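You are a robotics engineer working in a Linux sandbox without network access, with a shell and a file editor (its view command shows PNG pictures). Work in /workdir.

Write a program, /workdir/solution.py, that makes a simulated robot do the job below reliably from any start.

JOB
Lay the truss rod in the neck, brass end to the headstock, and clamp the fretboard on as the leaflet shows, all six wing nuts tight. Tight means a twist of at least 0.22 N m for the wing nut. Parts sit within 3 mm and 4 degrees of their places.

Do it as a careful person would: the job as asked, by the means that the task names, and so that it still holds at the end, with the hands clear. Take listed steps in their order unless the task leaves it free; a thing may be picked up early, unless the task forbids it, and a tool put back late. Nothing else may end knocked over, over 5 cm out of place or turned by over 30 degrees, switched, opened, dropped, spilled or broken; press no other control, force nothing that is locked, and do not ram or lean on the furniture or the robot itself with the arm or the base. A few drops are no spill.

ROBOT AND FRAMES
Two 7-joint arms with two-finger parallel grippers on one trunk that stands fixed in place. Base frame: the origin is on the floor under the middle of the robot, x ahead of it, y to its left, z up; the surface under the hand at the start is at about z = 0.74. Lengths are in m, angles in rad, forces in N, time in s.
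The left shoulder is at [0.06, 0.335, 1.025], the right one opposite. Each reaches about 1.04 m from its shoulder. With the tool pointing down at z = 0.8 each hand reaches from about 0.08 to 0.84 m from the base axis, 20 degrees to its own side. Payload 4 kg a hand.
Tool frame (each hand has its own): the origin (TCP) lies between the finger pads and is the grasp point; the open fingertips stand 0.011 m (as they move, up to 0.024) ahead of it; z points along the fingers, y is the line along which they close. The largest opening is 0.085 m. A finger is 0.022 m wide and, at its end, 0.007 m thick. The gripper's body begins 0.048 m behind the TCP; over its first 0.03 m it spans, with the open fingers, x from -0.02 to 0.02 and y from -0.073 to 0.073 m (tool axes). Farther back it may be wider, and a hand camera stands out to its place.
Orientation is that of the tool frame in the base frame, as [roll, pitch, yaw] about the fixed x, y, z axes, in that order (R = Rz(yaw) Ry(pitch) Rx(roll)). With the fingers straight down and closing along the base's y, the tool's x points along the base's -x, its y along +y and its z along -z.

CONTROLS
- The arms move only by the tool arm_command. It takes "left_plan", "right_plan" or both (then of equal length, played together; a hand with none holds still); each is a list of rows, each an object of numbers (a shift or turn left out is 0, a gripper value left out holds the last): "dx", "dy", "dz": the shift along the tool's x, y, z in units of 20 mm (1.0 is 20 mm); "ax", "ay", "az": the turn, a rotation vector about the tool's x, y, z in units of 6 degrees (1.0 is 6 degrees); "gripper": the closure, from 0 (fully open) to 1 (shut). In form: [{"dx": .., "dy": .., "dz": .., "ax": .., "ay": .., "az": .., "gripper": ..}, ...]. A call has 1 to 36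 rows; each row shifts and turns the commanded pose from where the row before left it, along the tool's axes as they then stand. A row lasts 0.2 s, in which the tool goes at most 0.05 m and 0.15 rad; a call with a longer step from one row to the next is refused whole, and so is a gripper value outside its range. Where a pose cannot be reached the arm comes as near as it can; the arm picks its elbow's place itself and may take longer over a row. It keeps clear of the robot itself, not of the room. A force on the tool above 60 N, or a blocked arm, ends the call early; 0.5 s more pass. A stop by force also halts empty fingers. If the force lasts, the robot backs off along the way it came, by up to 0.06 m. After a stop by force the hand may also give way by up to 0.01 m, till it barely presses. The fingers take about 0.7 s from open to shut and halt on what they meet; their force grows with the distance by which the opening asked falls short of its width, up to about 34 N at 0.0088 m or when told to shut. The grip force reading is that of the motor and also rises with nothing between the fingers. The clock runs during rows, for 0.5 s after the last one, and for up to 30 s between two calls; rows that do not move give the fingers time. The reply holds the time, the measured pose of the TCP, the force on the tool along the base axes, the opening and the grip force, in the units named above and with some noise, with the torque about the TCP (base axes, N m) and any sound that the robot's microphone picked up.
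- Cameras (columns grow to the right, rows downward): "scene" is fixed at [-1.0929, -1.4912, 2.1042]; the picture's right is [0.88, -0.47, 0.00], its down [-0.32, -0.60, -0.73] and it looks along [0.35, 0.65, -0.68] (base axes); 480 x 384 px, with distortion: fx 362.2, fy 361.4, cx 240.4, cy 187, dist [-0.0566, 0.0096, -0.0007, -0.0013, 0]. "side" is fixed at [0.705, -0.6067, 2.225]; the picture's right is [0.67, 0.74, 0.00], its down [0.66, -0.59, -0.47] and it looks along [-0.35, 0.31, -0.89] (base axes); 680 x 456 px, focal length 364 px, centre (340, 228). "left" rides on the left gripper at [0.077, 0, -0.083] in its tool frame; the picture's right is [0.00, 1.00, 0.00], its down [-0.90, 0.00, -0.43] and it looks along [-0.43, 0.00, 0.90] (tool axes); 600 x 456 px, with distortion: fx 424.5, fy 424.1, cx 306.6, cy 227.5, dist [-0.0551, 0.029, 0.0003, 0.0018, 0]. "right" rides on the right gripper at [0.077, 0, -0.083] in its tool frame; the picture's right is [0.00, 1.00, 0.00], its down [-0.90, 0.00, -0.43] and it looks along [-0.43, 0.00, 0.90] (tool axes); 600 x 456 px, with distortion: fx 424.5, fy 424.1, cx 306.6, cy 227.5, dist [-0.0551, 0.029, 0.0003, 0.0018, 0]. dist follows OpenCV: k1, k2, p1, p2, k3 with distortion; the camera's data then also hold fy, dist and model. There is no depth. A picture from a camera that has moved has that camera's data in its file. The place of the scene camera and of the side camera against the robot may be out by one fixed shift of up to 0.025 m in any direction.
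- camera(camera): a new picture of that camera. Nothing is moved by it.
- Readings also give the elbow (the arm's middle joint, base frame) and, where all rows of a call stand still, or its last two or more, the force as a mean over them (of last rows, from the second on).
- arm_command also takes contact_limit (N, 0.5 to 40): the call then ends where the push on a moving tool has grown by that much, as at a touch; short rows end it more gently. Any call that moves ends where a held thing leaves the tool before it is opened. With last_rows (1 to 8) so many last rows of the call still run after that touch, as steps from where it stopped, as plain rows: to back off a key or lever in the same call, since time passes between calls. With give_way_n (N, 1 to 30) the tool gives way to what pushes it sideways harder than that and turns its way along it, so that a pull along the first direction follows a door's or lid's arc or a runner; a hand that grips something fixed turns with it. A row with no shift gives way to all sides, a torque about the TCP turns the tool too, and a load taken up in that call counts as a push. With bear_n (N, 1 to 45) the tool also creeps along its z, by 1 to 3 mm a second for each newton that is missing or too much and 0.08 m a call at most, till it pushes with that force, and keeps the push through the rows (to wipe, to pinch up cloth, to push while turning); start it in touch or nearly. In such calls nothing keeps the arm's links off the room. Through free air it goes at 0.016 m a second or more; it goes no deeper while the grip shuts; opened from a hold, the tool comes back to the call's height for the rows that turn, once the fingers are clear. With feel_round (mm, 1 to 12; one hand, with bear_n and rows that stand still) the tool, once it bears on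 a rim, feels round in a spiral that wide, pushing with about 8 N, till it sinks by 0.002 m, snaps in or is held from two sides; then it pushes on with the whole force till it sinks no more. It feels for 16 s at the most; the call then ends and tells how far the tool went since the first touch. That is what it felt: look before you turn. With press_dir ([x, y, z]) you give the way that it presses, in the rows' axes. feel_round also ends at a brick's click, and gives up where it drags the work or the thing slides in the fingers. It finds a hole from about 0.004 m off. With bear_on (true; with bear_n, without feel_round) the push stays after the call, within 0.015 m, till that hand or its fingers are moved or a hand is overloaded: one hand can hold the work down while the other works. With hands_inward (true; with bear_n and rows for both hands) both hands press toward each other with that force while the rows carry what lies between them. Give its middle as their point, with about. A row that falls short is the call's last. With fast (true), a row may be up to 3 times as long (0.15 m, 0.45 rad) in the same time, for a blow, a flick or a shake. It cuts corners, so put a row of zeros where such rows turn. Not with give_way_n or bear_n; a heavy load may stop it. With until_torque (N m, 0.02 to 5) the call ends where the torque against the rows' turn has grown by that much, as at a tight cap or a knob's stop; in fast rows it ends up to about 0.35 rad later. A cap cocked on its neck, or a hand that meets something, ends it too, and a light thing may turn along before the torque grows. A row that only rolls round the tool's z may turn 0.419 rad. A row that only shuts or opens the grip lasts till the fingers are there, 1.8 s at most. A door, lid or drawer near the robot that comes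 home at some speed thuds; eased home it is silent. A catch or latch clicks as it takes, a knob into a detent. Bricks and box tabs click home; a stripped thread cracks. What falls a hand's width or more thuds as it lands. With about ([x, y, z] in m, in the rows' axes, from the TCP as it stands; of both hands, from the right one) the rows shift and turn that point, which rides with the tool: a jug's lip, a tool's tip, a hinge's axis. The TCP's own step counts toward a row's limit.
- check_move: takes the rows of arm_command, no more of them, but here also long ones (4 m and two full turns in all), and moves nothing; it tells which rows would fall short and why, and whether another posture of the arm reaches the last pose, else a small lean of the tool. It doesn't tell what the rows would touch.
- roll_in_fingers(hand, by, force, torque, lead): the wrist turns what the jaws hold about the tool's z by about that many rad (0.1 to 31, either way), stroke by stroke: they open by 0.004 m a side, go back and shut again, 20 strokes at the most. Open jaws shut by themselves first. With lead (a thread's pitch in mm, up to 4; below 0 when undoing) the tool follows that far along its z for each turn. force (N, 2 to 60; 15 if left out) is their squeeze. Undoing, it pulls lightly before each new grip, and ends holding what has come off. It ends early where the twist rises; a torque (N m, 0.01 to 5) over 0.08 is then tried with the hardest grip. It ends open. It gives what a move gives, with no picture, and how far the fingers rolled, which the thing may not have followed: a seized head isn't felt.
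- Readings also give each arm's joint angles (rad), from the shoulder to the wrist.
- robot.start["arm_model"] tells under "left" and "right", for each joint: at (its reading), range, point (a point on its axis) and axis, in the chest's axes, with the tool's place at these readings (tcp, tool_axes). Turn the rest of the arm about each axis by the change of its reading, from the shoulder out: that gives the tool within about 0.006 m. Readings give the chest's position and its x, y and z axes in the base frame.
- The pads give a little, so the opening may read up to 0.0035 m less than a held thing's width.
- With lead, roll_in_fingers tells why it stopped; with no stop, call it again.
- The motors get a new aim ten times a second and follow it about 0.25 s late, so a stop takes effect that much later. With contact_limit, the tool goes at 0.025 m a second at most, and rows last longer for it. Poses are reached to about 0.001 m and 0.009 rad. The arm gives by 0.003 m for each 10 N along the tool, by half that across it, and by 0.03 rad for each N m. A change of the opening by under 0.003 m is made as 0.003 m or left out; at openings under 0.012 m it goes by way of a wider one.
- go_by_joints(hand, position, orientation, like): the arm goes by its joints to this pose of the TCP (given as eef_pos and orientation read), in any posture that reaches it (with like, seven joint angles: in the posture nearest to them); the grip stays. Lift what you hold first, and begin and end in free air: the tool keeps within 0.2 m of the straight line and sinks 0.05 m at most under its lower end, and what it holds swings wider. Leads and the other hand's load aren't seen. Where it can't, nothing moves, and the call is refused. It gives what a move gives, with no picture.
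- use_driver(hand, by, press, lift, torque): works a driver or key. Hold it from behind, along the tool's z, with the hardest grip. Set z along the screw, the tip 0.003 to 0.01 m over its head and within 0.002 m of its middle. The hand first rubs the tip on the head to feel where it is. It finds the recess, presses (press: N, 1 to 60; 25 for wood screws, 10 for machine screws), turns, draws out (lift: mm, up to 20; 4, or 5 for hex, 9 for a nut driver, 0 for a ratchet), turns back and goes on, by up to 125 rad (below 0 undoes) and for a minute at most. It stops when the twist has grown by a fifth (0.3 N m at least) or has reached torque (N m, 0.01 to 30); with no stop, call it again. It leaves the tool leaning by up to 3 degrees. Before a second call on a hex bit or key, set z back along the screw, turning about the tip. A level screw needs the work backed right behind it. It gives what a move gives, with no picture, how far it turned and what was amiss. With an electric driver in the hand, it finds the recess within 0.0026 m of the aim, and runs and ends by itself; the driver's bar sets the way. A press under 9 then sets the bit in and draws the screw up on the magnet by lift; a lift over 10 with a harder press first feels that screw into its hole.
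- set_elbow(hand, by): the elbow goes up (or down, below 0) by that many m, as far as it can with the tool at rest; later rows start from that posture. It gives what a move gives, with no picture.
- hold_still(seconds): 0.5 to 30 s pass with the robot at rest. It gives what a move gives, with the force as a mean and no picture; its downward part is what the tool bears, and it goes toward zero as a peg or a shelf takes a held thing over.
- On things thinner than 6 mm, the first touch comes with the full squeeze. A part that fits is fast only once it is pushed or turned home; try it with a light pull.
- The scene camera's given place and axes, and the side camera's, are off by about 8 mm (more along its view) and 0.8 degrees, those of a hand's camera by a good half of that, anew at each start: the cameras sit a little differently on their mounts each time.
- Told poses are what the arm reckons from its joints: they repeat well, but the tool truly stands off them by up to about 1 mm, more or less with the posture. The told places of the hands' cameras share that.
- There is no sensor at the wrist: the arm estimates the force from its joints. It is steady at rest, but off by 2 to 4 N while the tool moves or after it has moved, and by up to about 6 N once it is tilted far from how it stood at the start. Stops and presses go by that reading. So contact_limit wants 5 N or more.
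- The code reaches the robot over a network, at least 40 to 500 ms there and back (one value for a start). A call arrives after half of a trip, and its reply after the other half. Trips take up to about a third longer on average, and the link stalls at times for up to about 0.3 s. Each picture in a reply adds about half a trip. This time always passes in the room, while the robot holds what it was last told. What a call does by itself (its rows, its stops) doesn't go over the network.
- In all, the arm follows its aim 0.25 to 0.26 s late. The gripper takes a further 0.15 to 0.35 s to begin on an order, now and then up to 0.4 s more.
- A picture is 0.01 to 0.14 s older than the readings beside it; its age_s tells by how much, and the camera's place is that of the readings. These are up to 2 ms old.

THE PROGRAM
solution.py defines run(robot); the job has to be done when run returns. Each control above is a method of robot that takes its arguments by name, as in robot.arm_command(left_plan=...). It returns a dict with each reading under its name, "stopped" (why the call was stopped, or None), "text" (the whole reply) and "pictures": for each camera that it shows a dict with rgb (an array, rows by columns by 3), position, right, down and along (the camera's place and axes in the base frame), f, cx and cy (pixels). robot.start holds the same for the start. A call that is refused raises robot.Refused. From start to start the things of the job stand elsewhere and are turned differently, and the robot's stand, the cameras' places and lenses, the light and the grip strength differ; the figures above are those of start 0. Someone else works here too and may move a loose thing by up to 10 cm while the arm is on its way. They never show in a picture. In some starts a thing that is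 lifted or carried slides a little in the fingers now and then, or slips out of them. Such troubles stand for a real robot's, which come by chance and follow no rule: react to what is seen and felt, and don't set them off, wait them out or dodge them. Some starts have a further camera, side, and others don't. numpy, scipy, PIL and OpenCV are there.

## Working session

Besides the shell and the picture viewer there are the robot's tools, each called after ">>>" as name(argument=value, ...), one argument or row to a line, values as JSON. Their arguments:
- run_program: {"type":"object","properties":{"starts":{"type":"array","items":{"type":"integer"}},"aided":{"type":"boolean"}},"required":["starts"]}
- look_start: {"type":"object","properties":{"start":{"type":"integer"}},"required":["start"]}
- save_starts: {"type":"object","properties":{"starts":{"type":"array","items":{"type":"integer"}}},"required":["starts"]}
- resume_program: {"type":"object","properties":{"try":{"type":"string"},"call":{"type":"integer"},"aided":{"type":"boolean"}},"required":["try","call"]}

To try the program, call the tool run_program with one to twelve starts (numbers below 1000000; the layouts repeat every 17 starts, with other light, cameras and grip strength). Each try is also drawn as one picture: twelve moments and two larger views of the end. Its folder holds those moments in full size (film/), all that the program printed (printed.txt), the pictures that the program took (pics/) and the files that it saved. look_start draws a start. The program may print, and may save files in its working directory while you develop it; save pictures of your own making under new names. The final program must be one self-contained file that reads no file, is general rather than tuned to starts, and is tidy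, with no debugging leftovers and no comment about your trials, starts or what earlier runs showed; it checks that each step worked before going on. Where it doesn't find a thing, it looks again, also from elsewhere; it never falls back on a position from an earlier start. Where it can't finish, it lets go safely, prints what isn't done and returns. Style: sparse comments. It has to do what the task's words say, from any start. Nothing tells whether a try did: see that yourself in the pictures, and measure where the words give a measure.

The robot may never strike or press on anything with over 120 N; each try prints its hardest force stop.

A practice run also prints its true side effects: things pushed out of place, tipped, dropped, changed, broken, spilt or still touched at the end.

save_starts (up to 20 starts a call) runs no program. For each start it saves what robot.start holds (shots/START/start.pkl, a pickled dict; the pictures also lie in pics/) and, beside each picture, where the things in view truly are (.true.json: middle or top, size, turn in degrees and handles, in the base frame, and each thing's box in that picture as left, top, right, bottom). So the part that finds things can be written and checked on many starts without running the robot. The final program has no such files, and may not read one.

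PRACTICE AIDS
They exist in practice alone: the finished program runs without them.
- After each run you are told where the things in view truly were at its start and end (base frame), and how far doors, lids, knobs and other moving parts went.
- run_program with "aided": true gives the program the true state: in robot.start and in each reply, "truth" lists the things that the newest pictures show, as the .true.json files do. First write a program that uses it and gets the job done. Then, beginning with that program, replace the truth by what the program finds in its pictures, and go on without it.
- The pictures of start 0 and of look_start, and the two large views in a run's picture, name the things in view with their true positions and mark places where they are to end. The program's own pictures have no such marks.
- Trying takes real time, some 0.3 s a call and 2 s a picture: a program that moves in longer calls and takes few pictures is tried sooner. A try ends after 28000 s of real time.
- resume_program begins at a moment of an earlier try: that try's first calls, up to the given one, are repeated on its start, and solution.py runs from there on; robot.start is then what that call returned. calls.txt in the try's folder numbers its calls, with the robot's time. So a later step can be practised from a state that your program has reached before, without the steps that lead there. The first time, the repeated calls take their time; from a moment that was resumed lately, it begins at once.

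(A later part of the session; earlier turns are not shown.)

```bash
cd /workdir && cat src/c_parts.py src/d_find.py
```

```text
# ---------------------------------------------------------------- the parts
# A part's frame lies in the middle of its top face, with x along it (toward the headstock) and z up.

NECK_TOP = 47.5
PIN_HOLES = np.array([(-195.0, 12, 0), (195, -12, 0)])
CHANNEL = (-203.6, 222.8, 3.6)
PIN_TOP, BAR_TOP, STUD_TOP = 19.5, 42.0, 53.5
PITCH, LEAD_IN = 1.25, 3.6
STUDS = np.array([(x, y, STUD_TOP) for x in (-150, 0, 150) for y in (47, -47)], float)
TAPER = [(-235, -28.3), (235, -21), (235, 21), (-235, 28.3)]

NECK = join(polygon(rectangle(*CHANNEL)[::-1], 0, DARKER, 5),
            *(line((x, -2.2, 0), (x, 2.2, 0), Z, X * s, DARKER, 1) for x, s in ((CHANNEL[0], 1), (CHANNEL[1], -1))),
            *(ring(hole, 2.8, DARKER, hole=True, count=24) for hole in PIN_HOLES),
            pick(*(lambda e: (e, e.point[:, 0] < 234))(polygon(TAPER, 0, LESS_RED, 8, outline=True))))

FINGERS = join(*(part for s in (-1, 1) for part in (
    line((11, s * 43.9, -24), (11, s * 43.9, 4), X, -s * Y, DARKER, 2),
    line((11, s * 49, -24), (11, s * 49, -3), X, s * Y, DARKER, 2),
    line((11, s * 44.8, -26.4), (11, s * 48.2, -26.4), X, -Z, DARKER, 0.7),
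    line((10, s * 43.5, 8.7), (10, s * 48, 8.7), X, Z, -DARKER, 0.7),
    line((-5, s * 42.5, 10.8), (5, s * 42.5, 10.8), -s * Y, Z, -DARKER, 1.5),
    line((-11, s * 42.5, -18), (-11, s * 42.5, 4), -s * Y, -X, -DARKER, 2))))

JIG_BOXES = [Box((-256, -66, -NECK_TOP), (426, 66, -22)), Box((-235, -28, -22), (0, 28, 0)),
             Box((0, -24.6, -22), (235, 24.6, 0)), Box((235, -39, -22), (417, 39, 0))]
STUD_BOXES = [Box(stud - (4, 4, 76), stud + (4, 4, 0)) for stud in STUDS]
LEAFLET_BOXES = [Box((-214, -6, 0), (214, 3, 305), frame(axes=rot(X * 30 * DEG))),
                 Box((-212, -195, 0), (212, 0, 2)), Box((-214, -195, 0), (214, -135, 265))]
REST_BOXES = [Box((-152, -35, -23), (152, 35, -14)), *(Box((x - 7, -33, -14), (x + 7, 33, -6)) for x in (-130, 130))]


def block(corners, height, colour, step):
    """The outline of a prism."""
    return join(polygon(corners, 0, colour, step, outline=True), polygon(corners, -height, colour, step, -Z, True))


def rod_edges(eye):
    across = unit((eye + Z * 4.5) * (0, 1, 1))
    parts = []
    for out in (np.cross(X, across), np.cross(across, X)):
        rim = np.sign(out) * (0, 1, 2.5) + out * 2 - Z * 4.5
        parts.append(line(rim - X * 196, rim + X * 186, across, out, LESS_BLUE, 5))
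    ends = ((-212.3, ANY, False), (-199.8, LESS_BLUE, False), (190.3, LESS_BLUE, False), (212.3, LESS_YELLOW, True))
    return join(*parts, *(line((x, -1.6, 0), (x, 1.6, 0), Z, X * np.sign(x), colour, 0.5, outline)
                          for x, colour, outline in ends))


def pin_edges(eye):
    ends = ((0, Z), (-30, -Z))
    return join(flanks(eye, -Z * 28.5, 27, 2.5, LESS_YELLOW, 1.0),
                *(ring(Z * z - face * depth, radius, LESS_YELLOW, face=face, outline=True)
                  for z, face in ends for depth, radius in ((0, 1.8), (1, 2.5))))


DOTS = [(x, 0) for x in (149.7, 89.6, 36.1, -11.6, -125.5, -155.6, -182.2)] + [(-73.5, 10), (-73.5, -10)]
FRETBOARD_EDGES = join(block(TAPER, 6, ANY, 12), *(ring((x, y, 0), 3.1, DARKER) for x, y in DOTS),
                       *(ring(hole, 2.9, ANY, hole=True) for hole in PIN_HOLES))
CAUL_EDGES = join(polygon(rectangle(-220, 220, 25), 0, DARKER),
                  *(ring(hole, 3.2, DARKER, hole=True, count=24) for hole in PIN_HOLES))
BAR_EDGES = join(block(rectangle(-62, 62, 12.4), 11.5, LESS_RED, 3),
                 *(ring((x, 0, 0), 4.85, DARKER, hole=True, count=24) for x in (-47, 47)))
BOARD_EDGES = join(block(rectangle(-85, 85, 70), 9, LESS_RED, 6),
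                   polygon([(-45, -60), (45, -60), (45, -36), (-45, -36)], 12, DARKER, 3))
BOARD_PINS = np.array([(-28.0, -48, 32), (28, -48, 32)])

# The wing nut's frame lies in the middle of its underside, with x along the wings.
WING = np.array([(8.5, 2.4), (11.5, 3.4), (19.3, 12.3), (19.3, 17.8), (16.3, 20.7), (12.6, 20.3), (6.6, 10)])
WING_HALF, HUB, BORE, HUB_TOP = 1.6, 8.3, 4.15, 10.0
HUB_FACES = ((0, -Z), (HUB_TOP, Z))
NUT_EDGES = join(
    *(line((s * a[0], t * WING_HALF, a[1]), (s * b[0], t * WING_HALF, b[1]), t * Y,
           unit((s * (b - a)[1], 0, (a - b)[0])), ANY, 1.5)
      for a, b in zip(WING, WING[1:]) for s in (-1, 1) for t in (-1, 1)),
    *(ring(Z * z, radius, ANY, radius == BORE, 32, face) for z, face in HUB_FACES for radius in (BORE, HUB)),
    *(edges_at(e.point, e.along, e.beyond, e.face, ANY, True)
      for e in (ring(Z * z, HUB, ANY, False, 32, face) for z, face in HUB_FACES)))


def nut_surface(step=1.6):
    """Evenly spread points on a wing nut, and their normals."""
    spots = []
    for a, b in itertools.product(np.arange(-19.6, 21, step), repeat=2):
        if BORE < np.hypot(a, b) < HUB:
            spots += [(a, b, z, *face) for z, face in HUB_FACES]
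        if cv2.pointPolygonTest(np.float32(WING), (abs(a), b), False) > 0 and (abs(a) > HUB or b > HUB_TOP):
            spots += [(a, s * WING_HALF, b, *(s * Y)) for s in (-1, 1)]
    for angle, z in itertools.product(np.arange(0, 2 * np.pi, step / HUB), np.arange(step / 2, HUB_TOP, step)):
        out = rot(Z * angle) @ X
        spots.append((*(out * HUB + Z * z), *out))
    for (a, b), s, y in itertools.product(zip(WING, WING[1:]), (-1, 1), (-step / 2, step / 2)):
        out = unit(b - a)[::-1] * (1, -1)
        spots += [(s * x, y, z, s * out[0], 0, out[1]) for x, z in np.linspace(a, b, round(norm(b - a) / step) + 1)[1:]]
    return np.hsplit(np.array(spots, np.float32), 2)


NUT_POINTS, NUT_NORMALS = nut_surface()

# Where the jaws may take a part: the line along which they close, how far below it the fingertips may reach,
# by how many degrees the hand may be turned against that line, for the jaws to pull the part straight,
# how steep the line may be, whether the fingertips have to graze the bench,
# by how much less than the width the jaws may stand open on it, and how far the fingers may be set off sideways.
Pinch = namedtuple("Pinch", "point axis width depths cost skews slope grazes play shifts", defaults=(0, (0,), 0.6, False, 5, (0,)))


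def both_ways(degrees):
    return np.unique([degrees, np.negative(degrees)]) * DEG


class Part:
    def __init__(self, name, edges, boxes, pinches=(), leans=(0,), rolls=(0,), spare=12.0, cloud=None, proof=0.45):
        self.name, self.edges, self.boxes, self.pinches, self.spare = name, edges, boxes, pinches, spare
        self.proof = proof  # the share of its edges that must agree with a picture
        self.leans, self.rolls = both_ways(leans), both_ways(rolls)
        self.cloud = np.concatenate([box.surface(5) for box in boxes]) if cloud is None else cloud
        self.long = np.ptp(self.cloud[:, 0]) > 300

    def apart(self, pose, other):
        return norm(carry(pose, self.cloud) - carry(other, self.cloud)).max()


ROD = Part("truss rod", rod_edges, [Box((-212.5, -3, -9), (212.5, 3, 0))],
           [*(Pinch((x, 0, -4), Y, 6, (3.2, 2.3), abs(x) / 40) for x in (0, -15, 15)),
            *(Pinch((x, 0, -2), Y, 6, (2.3,), 2 + abs(x) / 40) for x in (-80, -40, 0, 40, 80))], (0, 10), (0, 4, 8, 12), proof=0.7)
FRETBOARD = Part("fretboard", FRETBOARD_EDGES, [Box((-235, -27, -6), (0, 27, 0)), Box((0, -23.5, -6), (235, 23.5, 0))],
                 [Pinch((x, 0, -2), Y, 49.3 - 0.031 * x, (10, 7, 3), abs(x + 25) / 40) for x in (-25, 22)], (0, 10, 20), spare=10)
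CAUL = Part("caul", CAUL_EDGES, [Box((-220, -25, -24), (220, 25, 0))],
            [Pinch((x, 0, -10), Y, 50, (12, 6)) for x in (-22, 22)], (0, 10, 20, 30), spare=10)
BAR = Part("clamp bar", BAR_EDGES, [Box((-62, -12.5, -12), (62, 12.5, 0))],
           [Pinch((x, 0, -3), Y, 25, (7.3, 6.3, 5), abs(x) / 40, (0, 15, 30, 45, 55)) for x in (0, -18, 18)], range(0, 51, 10), (0, 5))
PIN = Part("pin", pin_edges, [Box((-2.5, -2.5, -30), (2.5, 2.5, 0))],
           [*(Pinch((0, 0, -5), rot(Z * a * DEG) @ Y, 5, (10,)) for a in range(0, 180, 15)),
            *(Pinch((0, 0, z), Y, 5, (1.3,), grazes=True) for z in (-4, -26))], range(0, 49, 8))
PIN_FLIP = frame(-Z * 30, rot(Y * np.pi))
BOARD = Part("nut board", BOARD_EDGES, [Box((-85, -70, -9), (85, 70, 0)), Box((-45, -60, 0), (45, -36, 12)),
                                        *(Box((x - 3, y - 3, 0), (x + 3, y + 3, 12)) for x in (-57.5, 0, 57.5) for y in (2, 46))])
BY_HUB = Pinch((0, 0, 7), Y, 17, (5.5, 4.5), 0, (0, 12))
BY_TIPS = [Pinch((0, 0, 13.5), X, 39, (7.2, 5, 3), slope=0.18),
           *(Pinch((0, 0, 13), rot(Z * roll * DEG) @ X, 37.5, (7.1, 6.6), 0.3, slope=0.17, grazes=True) for roll in (-20, 20))]
BY_ENDS = Pinch((0, 0, 10), Z, 18, (7.2, 5, 3), 0, (0, 12), play=10.5)
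NUT = Part("wing nut", NUT_EDGES, [Box((-7.5, -7.5, 0), (7.5, 7.5, 10)), Box((-19.5, -1.6, 9), (19.5, 1.6, 21)), Box((-14, -1.6, 3), (14, 1.6, 9))],
           [BY_HUB, *BY_TIPS, BY_ENDS], (0, 10, 20, 30, 36, 45, 54), (0, 8), cloud=NUT_POINTS[::3])


class Thing:
    def __init__(self, part, pose, vague=False):
        self.part, self.pose, self.vague, self.fitted = part, pose, vague, False

    @property
    def boxes(self):
        if self.vague:
            return [Box((-21, -21, -11), (21, 21, 15), frame(self.middle))]
        return [box.placed(self.pose) for box in self.part.boxes]

    @property
    def middle(self):
        return carry(self.pose, self.part.cloud.mean(0))


# ---------------------------------------------------------------- finding things

class Tints:
    """Colours as logarithms against the bench's."""

    def __init__(self, image):
        r, g, b = np.moveaxis(np.log(image + 0.015), -1, 0)
        self.red, self.yellow, self.light = r - g, g - b, g


class Map(Tints):
    """Views laid flat on a level plane."""

    def __init__(self, views, z, blockers=(), area=None, step=2.0):
        self.step = step
        self.points = np.stack(np.meshgrid(np.arange(200, 1020, step), np.arange(-800, 800, step), z, indexing="ij"), -1)[:, :, 0]
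        shape = self.points.shape[:2]
        image, best = np.ones((*shape, 3), np.float32), np.zeros(shape)
        for view in views:
            uv = view.project(self.points.reshape(-1, 3)).reshape(*shape, 2)
            eye = view.camera[:3, 3]
            worth = (sample(view.free_mask(blockers), uv) > 0.99) * (eye[2] - z) / norm(self.points - eye) ** 3
            blur = 0.4 * step * view.focal[0] / (eye[2] - z)
            image[worth > best] = sample(cv2.GaussianBlur(view.image, (0, 0), blur), uv)[worth > best]
            best = np.maximum(best, worth)
        super().__init__(image)
        self.seen = best > 0
        if area is not None:
            self.seen &= above(area, self.points)

    def match(self, likeness, outline, yaws, count=1, band=8.0):
        """The best places for an outline that is like that inside and unlike it in a band around, with their scores."""
        like = (likeness(self) * self.seen).astype(np.float32)
        half = int((norm(np.array(outline)).max() + band) / self.step) + 2

        def corners(yaw, middle):
            return [np.int32((np.array(outline) @ rot(Z * yaw)[:2, :2].T / self.step + middle)[:, ::-1] * 16)]

        def best_at(yaw):
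            inside = cv2.fillPoly(np.zeros((2 * half + 1,) * 2, np.uint8), corners(yaw, half), 1, shift=4)
            around = (cv2.distanceTransform(1 - inside, cv2.DIST_L2, 3) <= band / self.step) - inside
            kernel = np.float32(inside / inside.sum() - 0.5 * around / around.sum())
            score = cv2.filter2D(like, -1, kernel, borderType=cv2.BORDER_CONSTANT)
            return float(score.max()), yaw, np.unravel_index(score.argmax(), score.shape)

        found = []
        for _ in range(count):
            score, yaw, cell = max(map(best_at, yaws))
            found.append((flat(*self.points[cell], yaw), score))
            cv2.fillPoly(like, corners(yaw, cell), 0, shift=4)
        return found


def above(box, points):
    return box.distance(points * (1, 1, 0) + Z * box.pose[2, 3]) < 0


def bench_colour(views, bench):
    """The commonest colour in front of the robot."""
    points = np.array([(x, y, bench) for x in range(300, 900, 10) for y in range(-400, 400, 10)], float)
    colours = np.log(1.0 + np.concatenate([sample(v.rgb, v.project(points[v.sees(points)])[None])[0] for v in views]))
    spots = np.c_[np.diff(colours) / 0.04, colours[:, 1] / 0.15]
    near = norm(spots[::20, None] - spots) < 1
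    return np.exp(colours[near[near.sum(1).argmax()]].mean(0)).astype(np.float32)


def ramp(values, none, full):
    return np.clip((values - none) / (full - none), 0, 1)


def neck_like(m):
    return ramp(m.red, 0.1, 0.18) * ramp(m.red, 0.5, 0.4) * ramp(m.light, -0.85, -0.6) * ramp(m.yellow, -0.02, 0.04)


def bench_like(m):
    return ramp(np.abs(m.red), 0.1, 0.06) * ramp(np.abs(m.yellow), 0.14, 0.08) * ramp(m.light, -0.6, -0.45)


def paper_like(m):
    return ramp(m.yellow, -0.06, -0.14) * ramp(m.light, -0.5, -0.2)


def rod_like(m):
    return ramp(m.yellow, -0.15, -0.45) * ramp(m.red, -0.05, -0.25)


def fretboard_like(m):
    return ramp(m.light, -0.5, -0.75) * ramp(m.red, 0.05, 0.12) * ramp(m.red, 0.5, 0.4) * ramp(m.yellow, 0.08, 0.02)


def caul_like(m):
    around = cv2.GaussianBlur(np.clip(m.light, -0.3, 0.3), (0, 0), 40 / m.step)
    return bench_like(m) * ramp(m.light - around, -0.1, 0.2)


def board_like(m):
    return ramp(m.red, 0.05, 0.11) * ramp(m.red, 0.3, 0.25) * ramp(m.light, -0.15, -0.3) * ramp(m.yellow, -0.08, -0.03)


def bar_like(m):
    return ramp(m.red, 0.4, 0.6)


def steel_like(m):
    return ramp(m.yellow, -0.07, -0.17) * ramp(m.red, -0.35, -0.25) * ramp(m.red, 0.1, 0.0)


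def brass_like(m):
    return ramp(m.yellow, 0.35, 0.55) * ramp(m.red, 0.5, 0.4)


def find_bench(views, z):
    """The bench's top as a box."""
    m = Map(views, z, step=4.0)
    labels, _ = ndimage.label(ndimage.binary_opening((bench_like(m) > 0.5) & m.seen, iterations=2))
    points = m.points[labels == np.bincount(labels.ravel())[1:].argmax() + 1]
    return Box(points.min(0) - Z * 100, points.max(0))


def find_jig(views, z):
    m = Map(views, z + NECK_TOP)
    side = [(-235, 28), (235, 21), (273, 38), (387, 38), (417, 12)]
    body = side + [(x, -y) for x, y in side[::-1]]
    pose, score = m.match(neck_like, body, np.pi / 2 + np.arange(-12, 12.1, 1.5) * DEG)[0]
    return pose if score > 0.3 else None


def find_leaflet(views, bench):
    """The pose of the leaflet's lower edge."""
    m = Map(views, bench.corners()[-1, 2], area=bench)
    pose, score = m.match(paper_like, rectangle(-210, 210, 10), np.pi / 2 + np.arange(-30, 31) * DEG)[0]
    return pose @ frame((0, 11, 0)) if score > 0.5 else None


def find_patches(views, likeness, z, areas, blockers, bench):
    """Where patches of some colour and of an area in that range lie on the bench, the best seen first."""
    found = []
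    for view in views:
        free = view.free_mask(blockers)
        like = likeness(Tints(cv2.GaussianBlur(view.image, (0, 0), 0.8))) * free > 0.5
        _, _, stats, middles = cv2.connectedComponentsWithStats(np.uint8(ndimage.binary_closing(like)))
        for (left, top, wide, high, pixels), uv in zip(stats[1:], middles[1:]):
            point = view.on_level(uv, z)
            way = view.camera[:3, 3] - point
            scale = norm(way) / view.focal[0]
            if areas[0] < pixels * scale ** 2 < areas[1] and max(wide, high) * scale < 75 and above(bench.grown(-6), point):
                whole = free[max(top - 2, 0):top + high + 2, max(left - 2, 0):left + wide + 2].all()
                found.append((norm(way) / unit(way)[2] ** 2 * (1 if whole else 3), point))
    points = []
    for _, point in sorted(found, key=lambda item: item[0]):
        if all(norm(point - other) > 20 for other in points):
            points.append(point)
    return points


def nut_maps(view, blockers):
    """+1 where a view shows bare steel and -1 where not, and twice the direction of its edges as cosine and sine."""
    image = cv2.GaussianBlur(view.image, (0, 0), 0.8)
    down, right = np.gradient(np.log(image + 0.15), axis=(0, 1))
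    strength = (down ** 2 + right ** 2).mean(2) + 0.012 ** 2
    steel = (2 * steel_like(Tints(image)) - 1) * view.free_mask(blockers)
    return np.dstack([steel, (down ** 2 - right ** 2).mean(2) / strength, -2 * (down * right).mean(2) / strength])


def nut_scores(view, maps, places, axes):
    """How well nut poses explain a picture's steel and edges. Faces that mirror the bench do not look like steel."""
    sight = np.einsum("ni,nij->nj", unit(view.camera[:3, 3] - places), axes).astype(np.float32)
    middle, edges = places.mean(0), NUT_EDGES
    slopes = np.float32(axes.transpose(0, 2, 1) @ (view.project(middle + np.eye(3)) - view.project(middle - np.eye(3))) / 2)
    origins, normals = np.float32(view.project(places)[:, None]), NUT_NORMALS[::3]
    facing = sight @ normals.T
    upward = 2 * facing * (axes[:, 2] @ normals.T) - (sight * axes[:, 2]).sum(1)[:, None]
    steel = sample(maps[..., 0], origins + NUT_POINTS[::3] @ slopes) * np.maximum(facing, 0) * ramp(upward, -0.25, 0.15)
    front, behind = sight @ edges.face.T, sight @ edges.beyond.T
    u, v = np.moveaxis(np.float32(edges.along) @ slopes, -1, 0)
    cosine, sine = np.moveaxis(sample(maps[..., 1:], origins + np.float32(edges.point) @ slopes), -1, 0)
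    along = (cosine * (u * u - v * v) + sine * 2 * u * v) / (u * u + v * v + 1)
    return steel.sum(1) + (along * np.where(edges.outline, front * behind < 0, front > 0.1)).sum(1)


# The ways in which a nut rests, as roll and tilt in degrees.
NUT_LIES = [[(0, 90), (-20, 90), (20, 90)], [(0, 0), (0, 180)], [(0, 120), (0, 120), (0, 145), (0, 70)]]


def search_nut(views, maps, point, floors, lies, chance):
    """Search a wing nut's poses about a point, beginning with those lies. Returns the best."""
    count = 6000
    angles = np.c_[chance.choice(lies, count) + chance.normal(size=(count, 2)) * 3, chance.uniform(0, 360, count)]
    turns = Rotation.from_euler("zxz", angles, degrees=True)
    middles = point + chance.normal(size=(count, 3)) * 3.5
    middles[:, 2] = chance.choice(floors, count) - (turns.as_matrix()[:, 2] @ (NUT.cloud - Z * 10).T).min(1)
    for generation in range(14):
        width, axes = 0.75 ** generation, turns.as_matrix()
        places = middles - 10 * axes[:, :, 2]
        scores = sum(nut_scores(view, cv2.GaussianBlur(seen, (0, 0), 0.7 + 2.3 * width), places, axes) for view, seen in zip(views, maps))
        lowest = places[:, 2] + (axes[:, 2] @ NUT.cloud.T).min(1)
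        order = np.argsort(2 * np.maximum(np.abs(lowest[:, None] - floors).min(1) - 1, 0) - scores / len(views))
        pose = frame(places[order[0]], axes[order[0]])
        parents = np.repeat(order[:max(10, int(150 * width))], 10 if generation < 5 else 20)
        steps = chance.normal(size=(len(parents), 6)) * width * (np.diff(parents, prepend=-1) == 0)[:, None]
        turns, middles = Rotation.from_rotvec(0.2 * steps[:, 3:]) * turns[parents], middles[parents] + 2 * steps[:, :3]
    return pose


def afloat(pose, floors):
    """How far a nut is above or below the nearest of the heights on which it may rest."""
    return min(carry(pose, NUT_POINTS)[:, 2].min() - 0.2 - floors, key=abs)


def rested(pose, floors, within):
    """A nut's pose with the errors taken out that it can't have if it stands or lies on something level."""
    axes, axis = pose[:3, :3], pose[:3, 2]
    for target in (Z, -Z, axis * (1, 1, 0)):
        if angle_between(axis, target) < within:
            axes = swing(axis, target) @ axes
    pose = frame(carry(pose, Z * 12) - 12 * axes[:, 2], axes)
    return shifted(pose, -Z * 0.7 * afloat(pose, floors)) if abs(afloat(pose, floors)) < 3 else pose


def fit_nut(views, point, floors, blockers=()):
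    """The pose of a wing nut near a point, and the agreement of its edges."""
    fits, chance, maps = [], np.random.default_rng(0), [nut_maps(view, blockers) for view in views]
    for _ in range(2):
        for lies in NUT_LIES:
            found = search_nut(views, maps, point, floors, lies, chance)
            for start in (found, rested(found, floors, 25 * DEG)):
                pose, share = refine(views, NUT_EDGES, start, (1, 1, 1, 0.1, 0.1, 0.1), reaches=(4, 3, 2))
                fits.append((pose, share - 0.05 * max(abs(afloat(pose, floors)) - 1.5, 0)))
        pose, share = best(fits)
        if share > 0.72:
            break
    score = np.mean([nut_scores(view, seen, pose[None, :3, 3], pose[None, :3, :3]) for view, seen in zip(views, maps)])
    return rested(pose, floors, 8 * DEG), share * ramp(score, 30, 50)


def fit_lying_pin(views, point, floors, blockers):
    fits = []
    for floor, yaw in itertools.product(floors, range(0, 180, 20)):
        middle = flat(*point[:2], floor + 2.5, yaw * DEG)
        start = search(views, PIN.edges, middle @ frame(X * 15, rot(Y * np.pi / 2)), (8, 8, 0, 0, 0, 0.2), blockers, middle)
        middle[:3, 3] = carry(start, -Z * 15)
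        fits.append(refine(views, PIN.edges, start, (1, 1, 0.3, 0, 0.01, 0.1), blockers, about=middle))
    return best(fits)


# For each flat part: how many there are, its colour, its outline, and the heights at which its top may lie.
LOOKS = [(BOARD, 1, board_like, rectangle(-85, 85, 70), (9,)),
         (ROD, 1, rod_like, rectangle(-196, 196, 3.5), (9, 30, 52)),
         (FRETBOARD, 1, fretboard_like, TAPER, (23, 6, 40, 60)),
         (CAUL, 1, caul_like, rectangle(-220, 220, 25), (24, 50, 82)),
         (BAR, 3, bar_like, rectangle(-62, 62, 12.5), (12, 36, 60, 95))]


def either_way(pose):
    return pose, pose @ flat(0, 0, 0, np.pi)


def fit_flat(views, part, pose, along, across, turn, blockers=()):
    pose = search(views, part.edges, pose, (along, across, 0, 0, 0, turn), blockers)
    if part.long:
        pose = search(views, part.edges, pose, (25, 0, 0, 0, 0, 0), blockers)
    return refine(views, part.edges, pose, (3, 3, 0.7, 0.002, 0.0007, 0.03), blockers)


def fit_askew(views, part, pose, blockers=()):
    """Fit a part that may have come to lie on something else."""
    fits, lever = [fit_flat(views, part, pose, 8, 8, 2 * DEG, blockers)], norm(part.cloud).max()
    for rise, tip in itertools.product((-10, 0, 10), (-12, 0, 12)):
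        start = search(views, part.edges, pose @ frame(Z * rise, rot(Y * tip / lever)), (8, 8, 0, 0, 0, 6 / lever), blockers)
        if part.long:
            start = search(views, part.edges, start, (25, 0, 0, 0, 0, 0), blockers)
        found, share = refine(views, part.edges, start, (3, 3, 5, 0.03, 6 / lever, 3 / lever), blockers, (8, 5, 3, 2))
        fits.append((found, share - 0.08))
    return best(fits)


def find_flat(views, maps, part, likeness, outline, yaw, count):
    """Poses of flat parts. They mostly lie along the jig, and level at the first map's height."""
    found, span = [], (10, 6, (1.5 if part.long else 4) * DEG)
    sweeps = ([np.arange(-10, 11)] if part.long else []) + [np.arange(-90, 90, 1.5 if part.long else 4)]
    for (rank, level), turns in ((item, turns) for item in enumerate(maps) for turns in sweeps):
        for start, score in level.match(likeness, outline, yaw + turns * DEG, count + 1):
            if score < 0.25 or any(norm(start[:2, 3] - other[:2, 3]) < 18 for other in found):
                continue
            pose, share = best(fit_flat(views, part, way, *span) for way in either_way(start))
            if share < part.proof and rank:
                pose, share = best(fit_askew(views, part, way) for way in either_way(start))
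            if share > max(part.proof, 0.5) and all(norm(pose[:2, 3] - other[:2, 3]) > 15 for other in found):
                found.append(pose)
            if len(found) == count:
                return found
    return found
```

```bash
cd /workdir && cat src/a_geometry.py src/b_views.py
```

```text
"""Lay a truss rod in a guitar neck and clamp the fretboard on. Lengths are in mm, angles in rad."""
import contextlib
import functools
import itertools
from collections import namedtuple

import cv2
import numpy as np
from scipy import ndimage
from scipy.spatial.transform import Rotation

X, Y, Z = np.eye(3)
DEG = np.pi / 180
DOWN = np.diag([-1.0, 1.0, -1.0])


class Trouble(Exception):
    """A step did not work."""


# ---------------------------------------------------------------- geometry

def rot(vector):
    return Rotation.from_rotvec(np.asarray(vector, float)).as_matrix()


def rotvec(matrix):
    return Rotation.from_matrix(matrix[:3, :3]).as_rotvec()


def frame(position=(0, 0, 0), axes=np.eye(3)):
    pose = np.eye(4)
    pose[:3, :3], pose[:3, 3] = axes, position
    return pose


def flat(x, y, z, yaw):
    return frame((x, y, z), rot(Z * yaw))


def inv(pose):
    return frame(-pose[:3, :3].T @ pose[:3, 3], pose[:3, :3].T)


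def carry(pose, points):
    return np.asarray(points, float) @ pose[:3, :3].T + pose[:3, 3]


def shifted(pose, shift):
    return frame(shift) @ pose


def nudged(pose, change):
    """The pose shifted and turned about its own origin, along the axes that it is given in."""
    return frame(pose[:3, 3] + change[:3], rot(change[3:]) @ pose[:3, :3])


def difference(pose, other):
    """The change by which other has to be nudged to become pose."""
    return np.r_[pose[:3, 3] - other[:3, 3], rotvec(pose[:3, :3] @ other[:3, :3].T)]


def heading(pose):
    return np.arctan2(pose[1, 0], pose[0, 0])


def wrap(angle, period=2 * np.pi):
    return (angle + period / 2) % period - period / 2


def norm(vectors):
    return np.linalg.norm(vectors, axis=-1)


def unit(vectors):
    vectors = np.asarray(vectors, float)
    return vectors / np.maximum(norm(vectors), 1e-9)[..., None]


def angle_between(a, b):
    return np.arccos(np.clip(unit(a) @ unit(b), -1, 1))


def swing(a, b):
    """The least rotation that takes direction a to direction b."""
    return rot(unit(np.cross(a, b)) * angle_between(a, b))


class Box:
    def __init__(self, low, high, pose=np.eye(4)):
        low, high = np.minimum(low, high), np.maximum(low, high)
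        self.half = (high - low) / 2
        self.pose = pose @ frame((low + high) / 2)

    def placed(self, pose):
        return Box(-self.half, self.half, pose @ self.pose)

    def distance(self, points):
        gap = np.abs(carry(inv(self.pose), points)) - self.half
        return norm(np.maximum(gap, 0)) + np.minimum(gap.max(-1), 0)

    def grown(self, margin):
        return Box(-self.half - margin, self.half + margin, self.pose)

    def corners(self):
        return carry(self.pose, self.half * list(itertools.product((-1, 1), repeat=3)))

    def surface(self, step):
        ticks = [np.linspace(-h, h, int(2 * h / step) + 2) for h in self.half]
        grid = np.stack(np.meshgrid(*ticks), -1).reshape(-1, 3)
        return carry(self.pose, grid[(np.abs(grid) >= self.half - 1e-6).any(1)])

    def hides(self, eye, points, margin=0.0):
        to_box = inv(self.pose)
        start = carry(to_box, eye)
        way = carry(to_box, points) - start
        way[np.abs(way) < 1e-9] = 1e-9
        a, b = (-self.half - margin - start) / way, (self.half + margin - start) / way
        enter, leave = np.minimum(a, b).max(1), np.maximum(a, b).min(1)
        return (enter < leave) & (enter < 1) & (leave > 0)


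class Obstacles:
    def __init__(self, boxes):
        self.boxes = boxes
        self.poses = np.array([inv(box.pose)[:3] for box in boxes])
        self.halves = np.array([box.half for box in boxes])

    def distances(self, points, chosen=slice(None)):
        local = self.poses[chosen, :, :3] @ points.T + self.poses[chosen, :, 3:]
        gap = np.abs(local) - self.halves[chosen, :, None]
        return np.linalg.norm(np.maximum(gap, 0), axis=1) + np.minimum(gap.max(1), 0)

    def gap(self, clouds, pose, far=25.0):
        """The least distance to point clouds that ride on pose, up to far."""
        for cloud in clouds:
            points = carry(pose, cloud)
            middle = points.mean(0, keepdims=True)
            near = self.distances(middle)[:, 0] < norm(points - middle).max() + far
            far = min(far, self.distances(points, near).min(initial=far))
        return far


def fingertip(opening):
    """How far the fingertips stand ahead of the TCP."""
    return 24 - 0.93 * (57.15 - np.sqrt(57.15 ** 2 - (opening / 2 - 5) ** 2))


def link(a, b, half):
    """A box round a link of the gripper, between two joints given by their y and z."""
    a, b = np.r_[0, a], np.r_[0, b]
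    return Box((-half, -6.5, -5), (half, 6.5, norm(b - a) + 5), frame(a, swing(Z, b - a)))


def finger_boxes(opening):
    """The two pads, then in pairs what lies behind them."""
    tip, side, crank = fingertip(opening), opening / 2, 0.68 - opening / 106
    boxes = [Box((-11, side, tip - 38), (11, side + 7, tip)),
             Box((-8, side + 6, tip - 42), (8, side + 14, tip - 12)),
             Box((-14, side, tip - 56), (14, side + 22, tip - 40)),
             link((13.2, -77.5), (side + 7.5, tip - 44.5), 20),
             link((30.6 + 31.7 * np.cos(crank), 31.7 * np.sin(crank) - 83.5), (side + 25.5, tip - 51), 14)]
    return [box.placed(flat(0, 0, 0, yaw)) for box in boxes for yaw in (0, np.pi)]


HAND_BODY = [Box((-22, -48, -80), (22, 48, -48)), Box((30, -28, -125), (108, 28, -68)),
             Box((-42, -48, -220), (42, 48, -76)), Box((-50, -50, -360), (50, 50, -220))]


@functools.lru_cache(None)
def hand_clouds(opening):
    """Points on the hand, the fingertips first."""
    boxes = finger_boxes(opening)
    return [np.concatenate([box.surface(4) for box in boxes[:4]]),
            np.concatenate([box.grown(1).surface(9) for box in boxes[4:]]),
            *(box.grown(2).surface(12) for box in HAND_BODY)]


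# ---------------------------------------------------------------- pictures and edge fitting

MOUNT = frame((77, 0, -83), Rotation.from_euler("zy", (90, -25.5), degrees=True).as_matrix())

# Colour changes across an edge, in a picture that is balanced so that the bench is (1, 1, 1).
DARKER = np.array([-1, -1, -1]) / 3
LESS_RED = np.array([-1.0, 1, 0])
LESS_BLUE = np.array([1.0, 0, -1])
LESS_YELLOW = np.array([0, -1.0, 1])
ANY = np.zeros(3)


class View:
    """A hand camera's picture. Its place follows the arm's calibration."""

    def __init__(self, arm, picture):
        self.arm, self.opening, self.rgb = arm, arm.opening, picture["rgb"]
        axes = np.array([picture["right"], picture["down"], picture["along"]], float).T
        self.told = frame(np.array(picture["position"]) * 1000 - arm.offset, rot(rotvec(axes))) @ inv(MOUNT)
        self.focal = np.array([picture["f"], picture.get("fy", picture["f"])])
        self.centre = np.array([picture["cx"], picture["cy"]])
        self.lens = np.array(picture.get("dist", np.zeros(5)), float)
        self.size = np.array(self.rgb.shape[1::-1])

    @property
    def tool(self):
        return self.arm.base @ self.told

    @property
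    def camera(self):
        return self.tool @ self.arm.mount

    def image(self):
        """The picture against the bench's colour. A clipped channel is taken to be as bright as the next one."""
        image = self.rgb.astype(np.float32) / self.arm.bench_colour
        for k in (1, 0):
            clipped = (self.rgb[..., k] >= 250) & (self.rgb[..., 2] < 245)
            image[clipped, k] = image[clipped, k:k + 2].max(1)
        return image

    def pixels(self, local):
        k1, k2, p1, p2, k3 = self.lens
        x, y = np.clip(local[..., :2] / np.maximum(local[..., 2:], 1), -2, 2).T
        r2 = x * x + y * y
        gain = 1 + r2 * (k1 + r2 * (k2 + r2 * k3))
        bent = np.array([x * gain + 2 * p1 * x * y + p2 * (r2 + 2 * x * x),
                         y * gain + 2 * p2 * x * y + p1 * (r2 + 2 * y * y)]).T
        return bent * self.focal + self.centre

    def project(self, points):
        return self.pixels(carry(inv(self.camera), points))

    def on_level(self, uv, z):
        """Where the ray through a pixel meets a level plane."""
        ray = np.r_[(uv - self.centre) / self.focal, 1]
        for _ in range(4):
            ray[:2] += (uv - self.pixels(ray * 100)) / self.focal
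        ray = self.camera[:3, :3] @ ray
        return self.camera[:3, 3] + ray * (z - self.camera[2, 3]) / ray[2]

    def sees(self, points, blockers=(), border=4, fingers=True):
        uv = self.project(points)
        free = ((uv > border) & (uv < self.size - 1 - border)).all(-1)
        if fingers:
            blockers = [*blockers, *(box.placed(self.tool) for box in finger_boxes(self.opening))]
        for box in blockers:
            free[free] = ~box.hides(self.camera[:3, 3], points[free], 1.2)
        return free

    def free_mask(self, blockers=()):
        """1 where the picture shows something other than the blockers and the hand's own fingers."""
        mask = np.zeros(self.rgb.shape[:2], np.float32)
        mask[2:-2, 2:-2] = 1
        for box in [*blockers, *(box.placed(self.tool) for box in finger_boxes(self.opening))]:
            local = carry(inv(self.camera), box.grown(2).surface(max(box.half) / 2))
            if (local[:, 2] > 15).any():
                cv2.fillConvexPoly(mask, cv2.convexHull(np.int32(self.pixels(local[local[:, 2] > 15]))), 0)
        return mask


def sample(image, uv):
    uv = uv.astype(np.float32)
    return cv2.remap(image, uv[..., 0], uv[..., 1], cv2.INTER_LINEAR, borderMode=cv2.BORDER_REPLICATE)


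# Points on edges: the face's normal, the normal of the face beyond the edge, the colour change
# from the one to the other, and whether the edge counts only where it is an outline.
Edges = namedtuple("Edges", "point along face beyond colour outline")


def edges_at(points, along, face, beyond, colour, outline):
    columns = [np.broadcast_to(np.asarray(c, float), points.shape) for c in (along, face, beyond, colour)]
    return Edges(points, *columns, np.full(len(points), outline))


def line(a, b, face, beyond, colour, step=6.0, outline=False):
    a, b = np.array(a, float), np.array(b, float)
    count = max(2, int(norm(b - a) / step))
    points = a + (b - a) * ((np.arange(count) + 0.5) / count)[:, None]
    return edges_at(points, unit(b - a), face, beyond, colour, outline)


def ring(centre, radius, colour, hole=False, count=16, face=Z, outline=False):
    angles = np.arange(count) * 2 * np.pi / count
    out = np.c_[np.cos(angles), np.sin(angles), 0 * angles]
    return edges_at(np.add(centre, out * radius), np.cross(Z, out), face, -out if hole else out, colour, outline)


def polygon(corners, z, colour, step=6.0, face=Z, outline=False):
    """The rim of a level face whose corners run anticlockwise."""
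    ends = [np.array([x, y, z], float) for x, y in corners]
    return join(*(line(a + unit(b - a) * 2, b - unit(b - a) * 2, face, unit(np.cross(b - a, Z)), colour, step, outline)
                  for a, b in zip(ends, ends[1:] + ends[:1])))


def rectangle(x0, x1, half):
    return [(x0, -half), (x1, -half), (x1, half), (x0, half)]


def flanks(eye, foot, length, radius, colour, step=2.0):
    """The two outlines of an upright cylinder as seen from eye."""
    way = (eye - foot) * (1, 1, 0)
    cosine = min(radius / max(norm(way), 1e-6), 0.99)
    outs = [unit(way) * cosine + s * np.cross(Z, unit(way)) * np.sqrt(1 - cosine ** 2) for s in (-1, 1)]
    return join(*(line(foot + out * radius, foot + out * radius + Z * length, unit(way), out, colour, step)
                  for out in outs))


def join(*parts):
    return Edges(*(np.concatenate(column) for column in zip(*parts)))


def pick(edges, keep):
    return Edges(*(column[keep] for column in edges))


class Trace:
    """How strongly a picture shows a shape's edges near where a pose puts them. Without a pose the shape is the hand's."""

    def __init__(self, view, shape, pose, reach, blockers=()):
        self.view = view
        placed = view.tool if pose is None else pose
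        eye = carry(inv(placed), view.camera[:3, 3])
        edges = shape(eye) if callable(shape) else shape
        sight = unit(eye - edges.point)
        front, behind = (sight * edges.face).sum(1), (sight * edges.beyond).sum(1)
        keep = np.where(edges.outline, front * behind < 0, front > 0.1)
        keep &= view.sees(carry(placed, edges.point), blockers, fingers=pose is not None)
        edges, front, behind = pick(edges, keep), front[keep], behind[keep]
        self.edges, self.points = edges, edges.point
        if not len(self.points):
            return
        self.uv = view.project(carry(placed, edges.point))
        along = unit(view.project(carry(placed, edges.point + edges.along * 0.1)) - self.uv)
        outward = np.where((front > 0)[:, None], edges.beyond, edges.face)
        out = view.project(carry(placed, edges.point + outward * 0.1)) - self.uv
        self.across = along[:, ::-1] * (1, -1)
        self.across *= np.sign((self.across * out).sum(1))[:, None]
        self.offsets = np.arange(-2 * int(reach + 3), 2 * int(reach + 3) + 1) / 2
        image = view.image
        spots = self.uv[:, None] + self.across[:, None] * self.offsets[:, None]
        profile = sum(sample(image, spots + along[:, None] * k) for k in (-1, 0, 1)) / 3
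        slope = 2 * ndimage.gaussian_filter1d(profile, 1.6, axis=1, order=1)
        signed = (slope * edges.colour[:, None]).sum(2)
        strength = np.where(edges.colour.any(1)[:, None], signed, norm(slope) / 1.7)
        self.strength = np.maximum(strength, 0)
        self.level = ndimage.gaussian_filter1d(profile.mean(2), 4, axis=1) + 0.25
        self.settle(reach)

    def settle(self, reach):
        """Take the clearest edge near each point."""
        s = self.strength
        peak = np.zeros(s.shape, bool)
        peak[:, 2:-2] = (s[:, 2:-2] >= s[:, 1:-3]) & (s[:, 2:-2] > s[:, 3:-1])
        worth = s * peak * np.exp(-0.7 * (self.offsets / reach) ** 2) * (np.abs(self.offsets) <= reach)
        rows, best = np.arange(len(s)), np.clip(worth.argmax(1), 1, s.shape[1] - 2)
        a, b, c = s[rows, best - 1], s[rows, best], s[rows, best + 1]
        self.found = self.offsets[best] + np.clip(0.25 * (c - a) / np.maximum(2 * b - a - c, 1e-9), -0.25, 0.25)
        self.weight = np.clip((b / self.level[rows, best] - 0.008) / 0.03, 0, 1) * (worth.max(1) > 0)

    def travel(self, pose):
        """How far across their edges the points move in the picture if the shape has this pose."""
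        uv = self.view.project(carry(self.view.tool if pose is None else pose, self.points))
        return ((uv - self.uv) * self.across).sum(1)

    def misses(self, pose):
        return self.travel(pose) - self.found

    def agreement(self, pose, within=1.2):
        return (np.abs(self.misses(pose)) < within) * np.minimum(2 * self.weight, 1)


def traces(views, shape, pose, reach, blockers=()):
    made = (Trace(view, shape, pose, reach, blockers) for view in views)
    return [trace for trace in made if len(trace.points)]


def solve(misses, weights, spread, scale, start=None, rounds=4):
    """Robust least squares for parameters that are expected within spread of zero."""
    spread = np.asarray(spread, float)
    x = np.zeros(len(spread)) if start is None else start / np.maximum(spread, 1e-12)
    for _ in range(rounds):
        r = misses(x * spread)
        slopes = np.array([(misses((x + 1e-3 * e) * spread) - r) / 1e-3 if s else 0 * r
                           for e, s in zip(np.eye(len(x)), spread)]).T
        step = np.zeros(len(x))
        for _ in range(4):
            w = 0.5 * weights / (1 + ((r + slopes @ step) / scale) ** 2)
            step = np.linalg.solve(slopes.T @ (w[:, None] * slopes) + np.eye(len(x)), -slopes.T @ (w * r) - x)
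        x += step
    return x * spread


def moved(pose, change, about):
    """The pose shifted along and turned round the axes of about."""
    return about @ frame(change[:3], rot(change[3:])) @ inv(about) @ pose


def search(views, shape, pose, span, blockers=(), about=None):
    """The best pose on a grid of shifts and turns; span gives their extent along and round the axes of about."""
    about = pose if about is None else about
    found = traces(views, shape, pose, 4, blockers)
    if not found:
        return pose
    pixel = min(norm(view.camera[:3, 3] - pose[:3, 3]) for view in views) / views[0].focal[0]
    points = carry(inv(about) @ pose, np.concatenate([trace.points for trace in found]))
    levers = np.r_[1, 1, 1, [norm(np.cross(axis, points)).max() + 1 for axis in (X, Y, Z)]]
    moves, extent = np.diag(1 / levers)[np.nonzero(span)], (span * levers)[np.nonzero(span)]
    step = max(1.5 * pixel, extent.max() / 10)
    grid = np.array(list(itertools.product(*(np.arange(-(e // step), e // step + 1) * step for e in extent))))
    score = np.zeros(len(grid))
    for trace in traces(views, shape, pose, min(norm(extent) / pixel + 2, 70), blockers):
        slopes = np.array([trace.travel(moved(pose, move, about)) for move in moves])
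        seen = np.minimum(trace.strength / trace.level / 0.06, 1)
        seen = ndimage.gaussian_filter1d(ndimage.maximum_filter1d(seen, 1 + 2 * int(step / pixel), axis=1), 1.5, axis=1)
        index = np.clip(np.round(2 * (grid @ slopes - trace.offsets[0])), 0, seen.shape[1] - 1).astype(int)
        score += seen[np.arange(len(seen)), index].sum(1)
    return moved(pose, grid[np.argmax(score * (1 - 0.02 * norm(grid) / extent.max()))] @ moves, about)


def refine(views, shape, pose, spread, blockers=(), reaches=(5, 3, 2), about=None):
    """Fit a pose to the edges; spread is along and round the axes of about. Returns it with the edges' agreement."""
    about = pose if about is None else about
    change, found = np.zeros(6), []
    for reach in reaches:
        found = traces(views, shape, moved(pose, change, about), reach, blockers)
        if not found:
            return pose, 0.0
        change = solve(lambda c: np.concatenate([t.misses(moved(pose, c, about)) for t in found]),
                       np.concatenate([t.weight for t in found]), spread, reach / 4, change, 2)
    pose = moved(pose, change, about)
    return pose, agreement(found, pose)


def best(fits, margin=0.0):
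    """The fit that agrees best. A later one has to be better by the margin."""
    return functools.reduce(lambda kept, fit: fit if fit[1] > kept[1] + margin else kept, fits)


def agreement(found, pose):
    """The share of the edges in view that agree, of those that run along the part or of the others if that is less."""
    agree = np.concatenate([t.agreement(pose) for t in found])
    along = np.concatenate([np.abs(t.edges.along[:, 0]) > 0.8 for t in found])
    return min(agree.sum() / max(len(agree), 20), *((agree[kind].sum() + 2) / (kind.sum() + 2) for kind in (along, ~along)))
```

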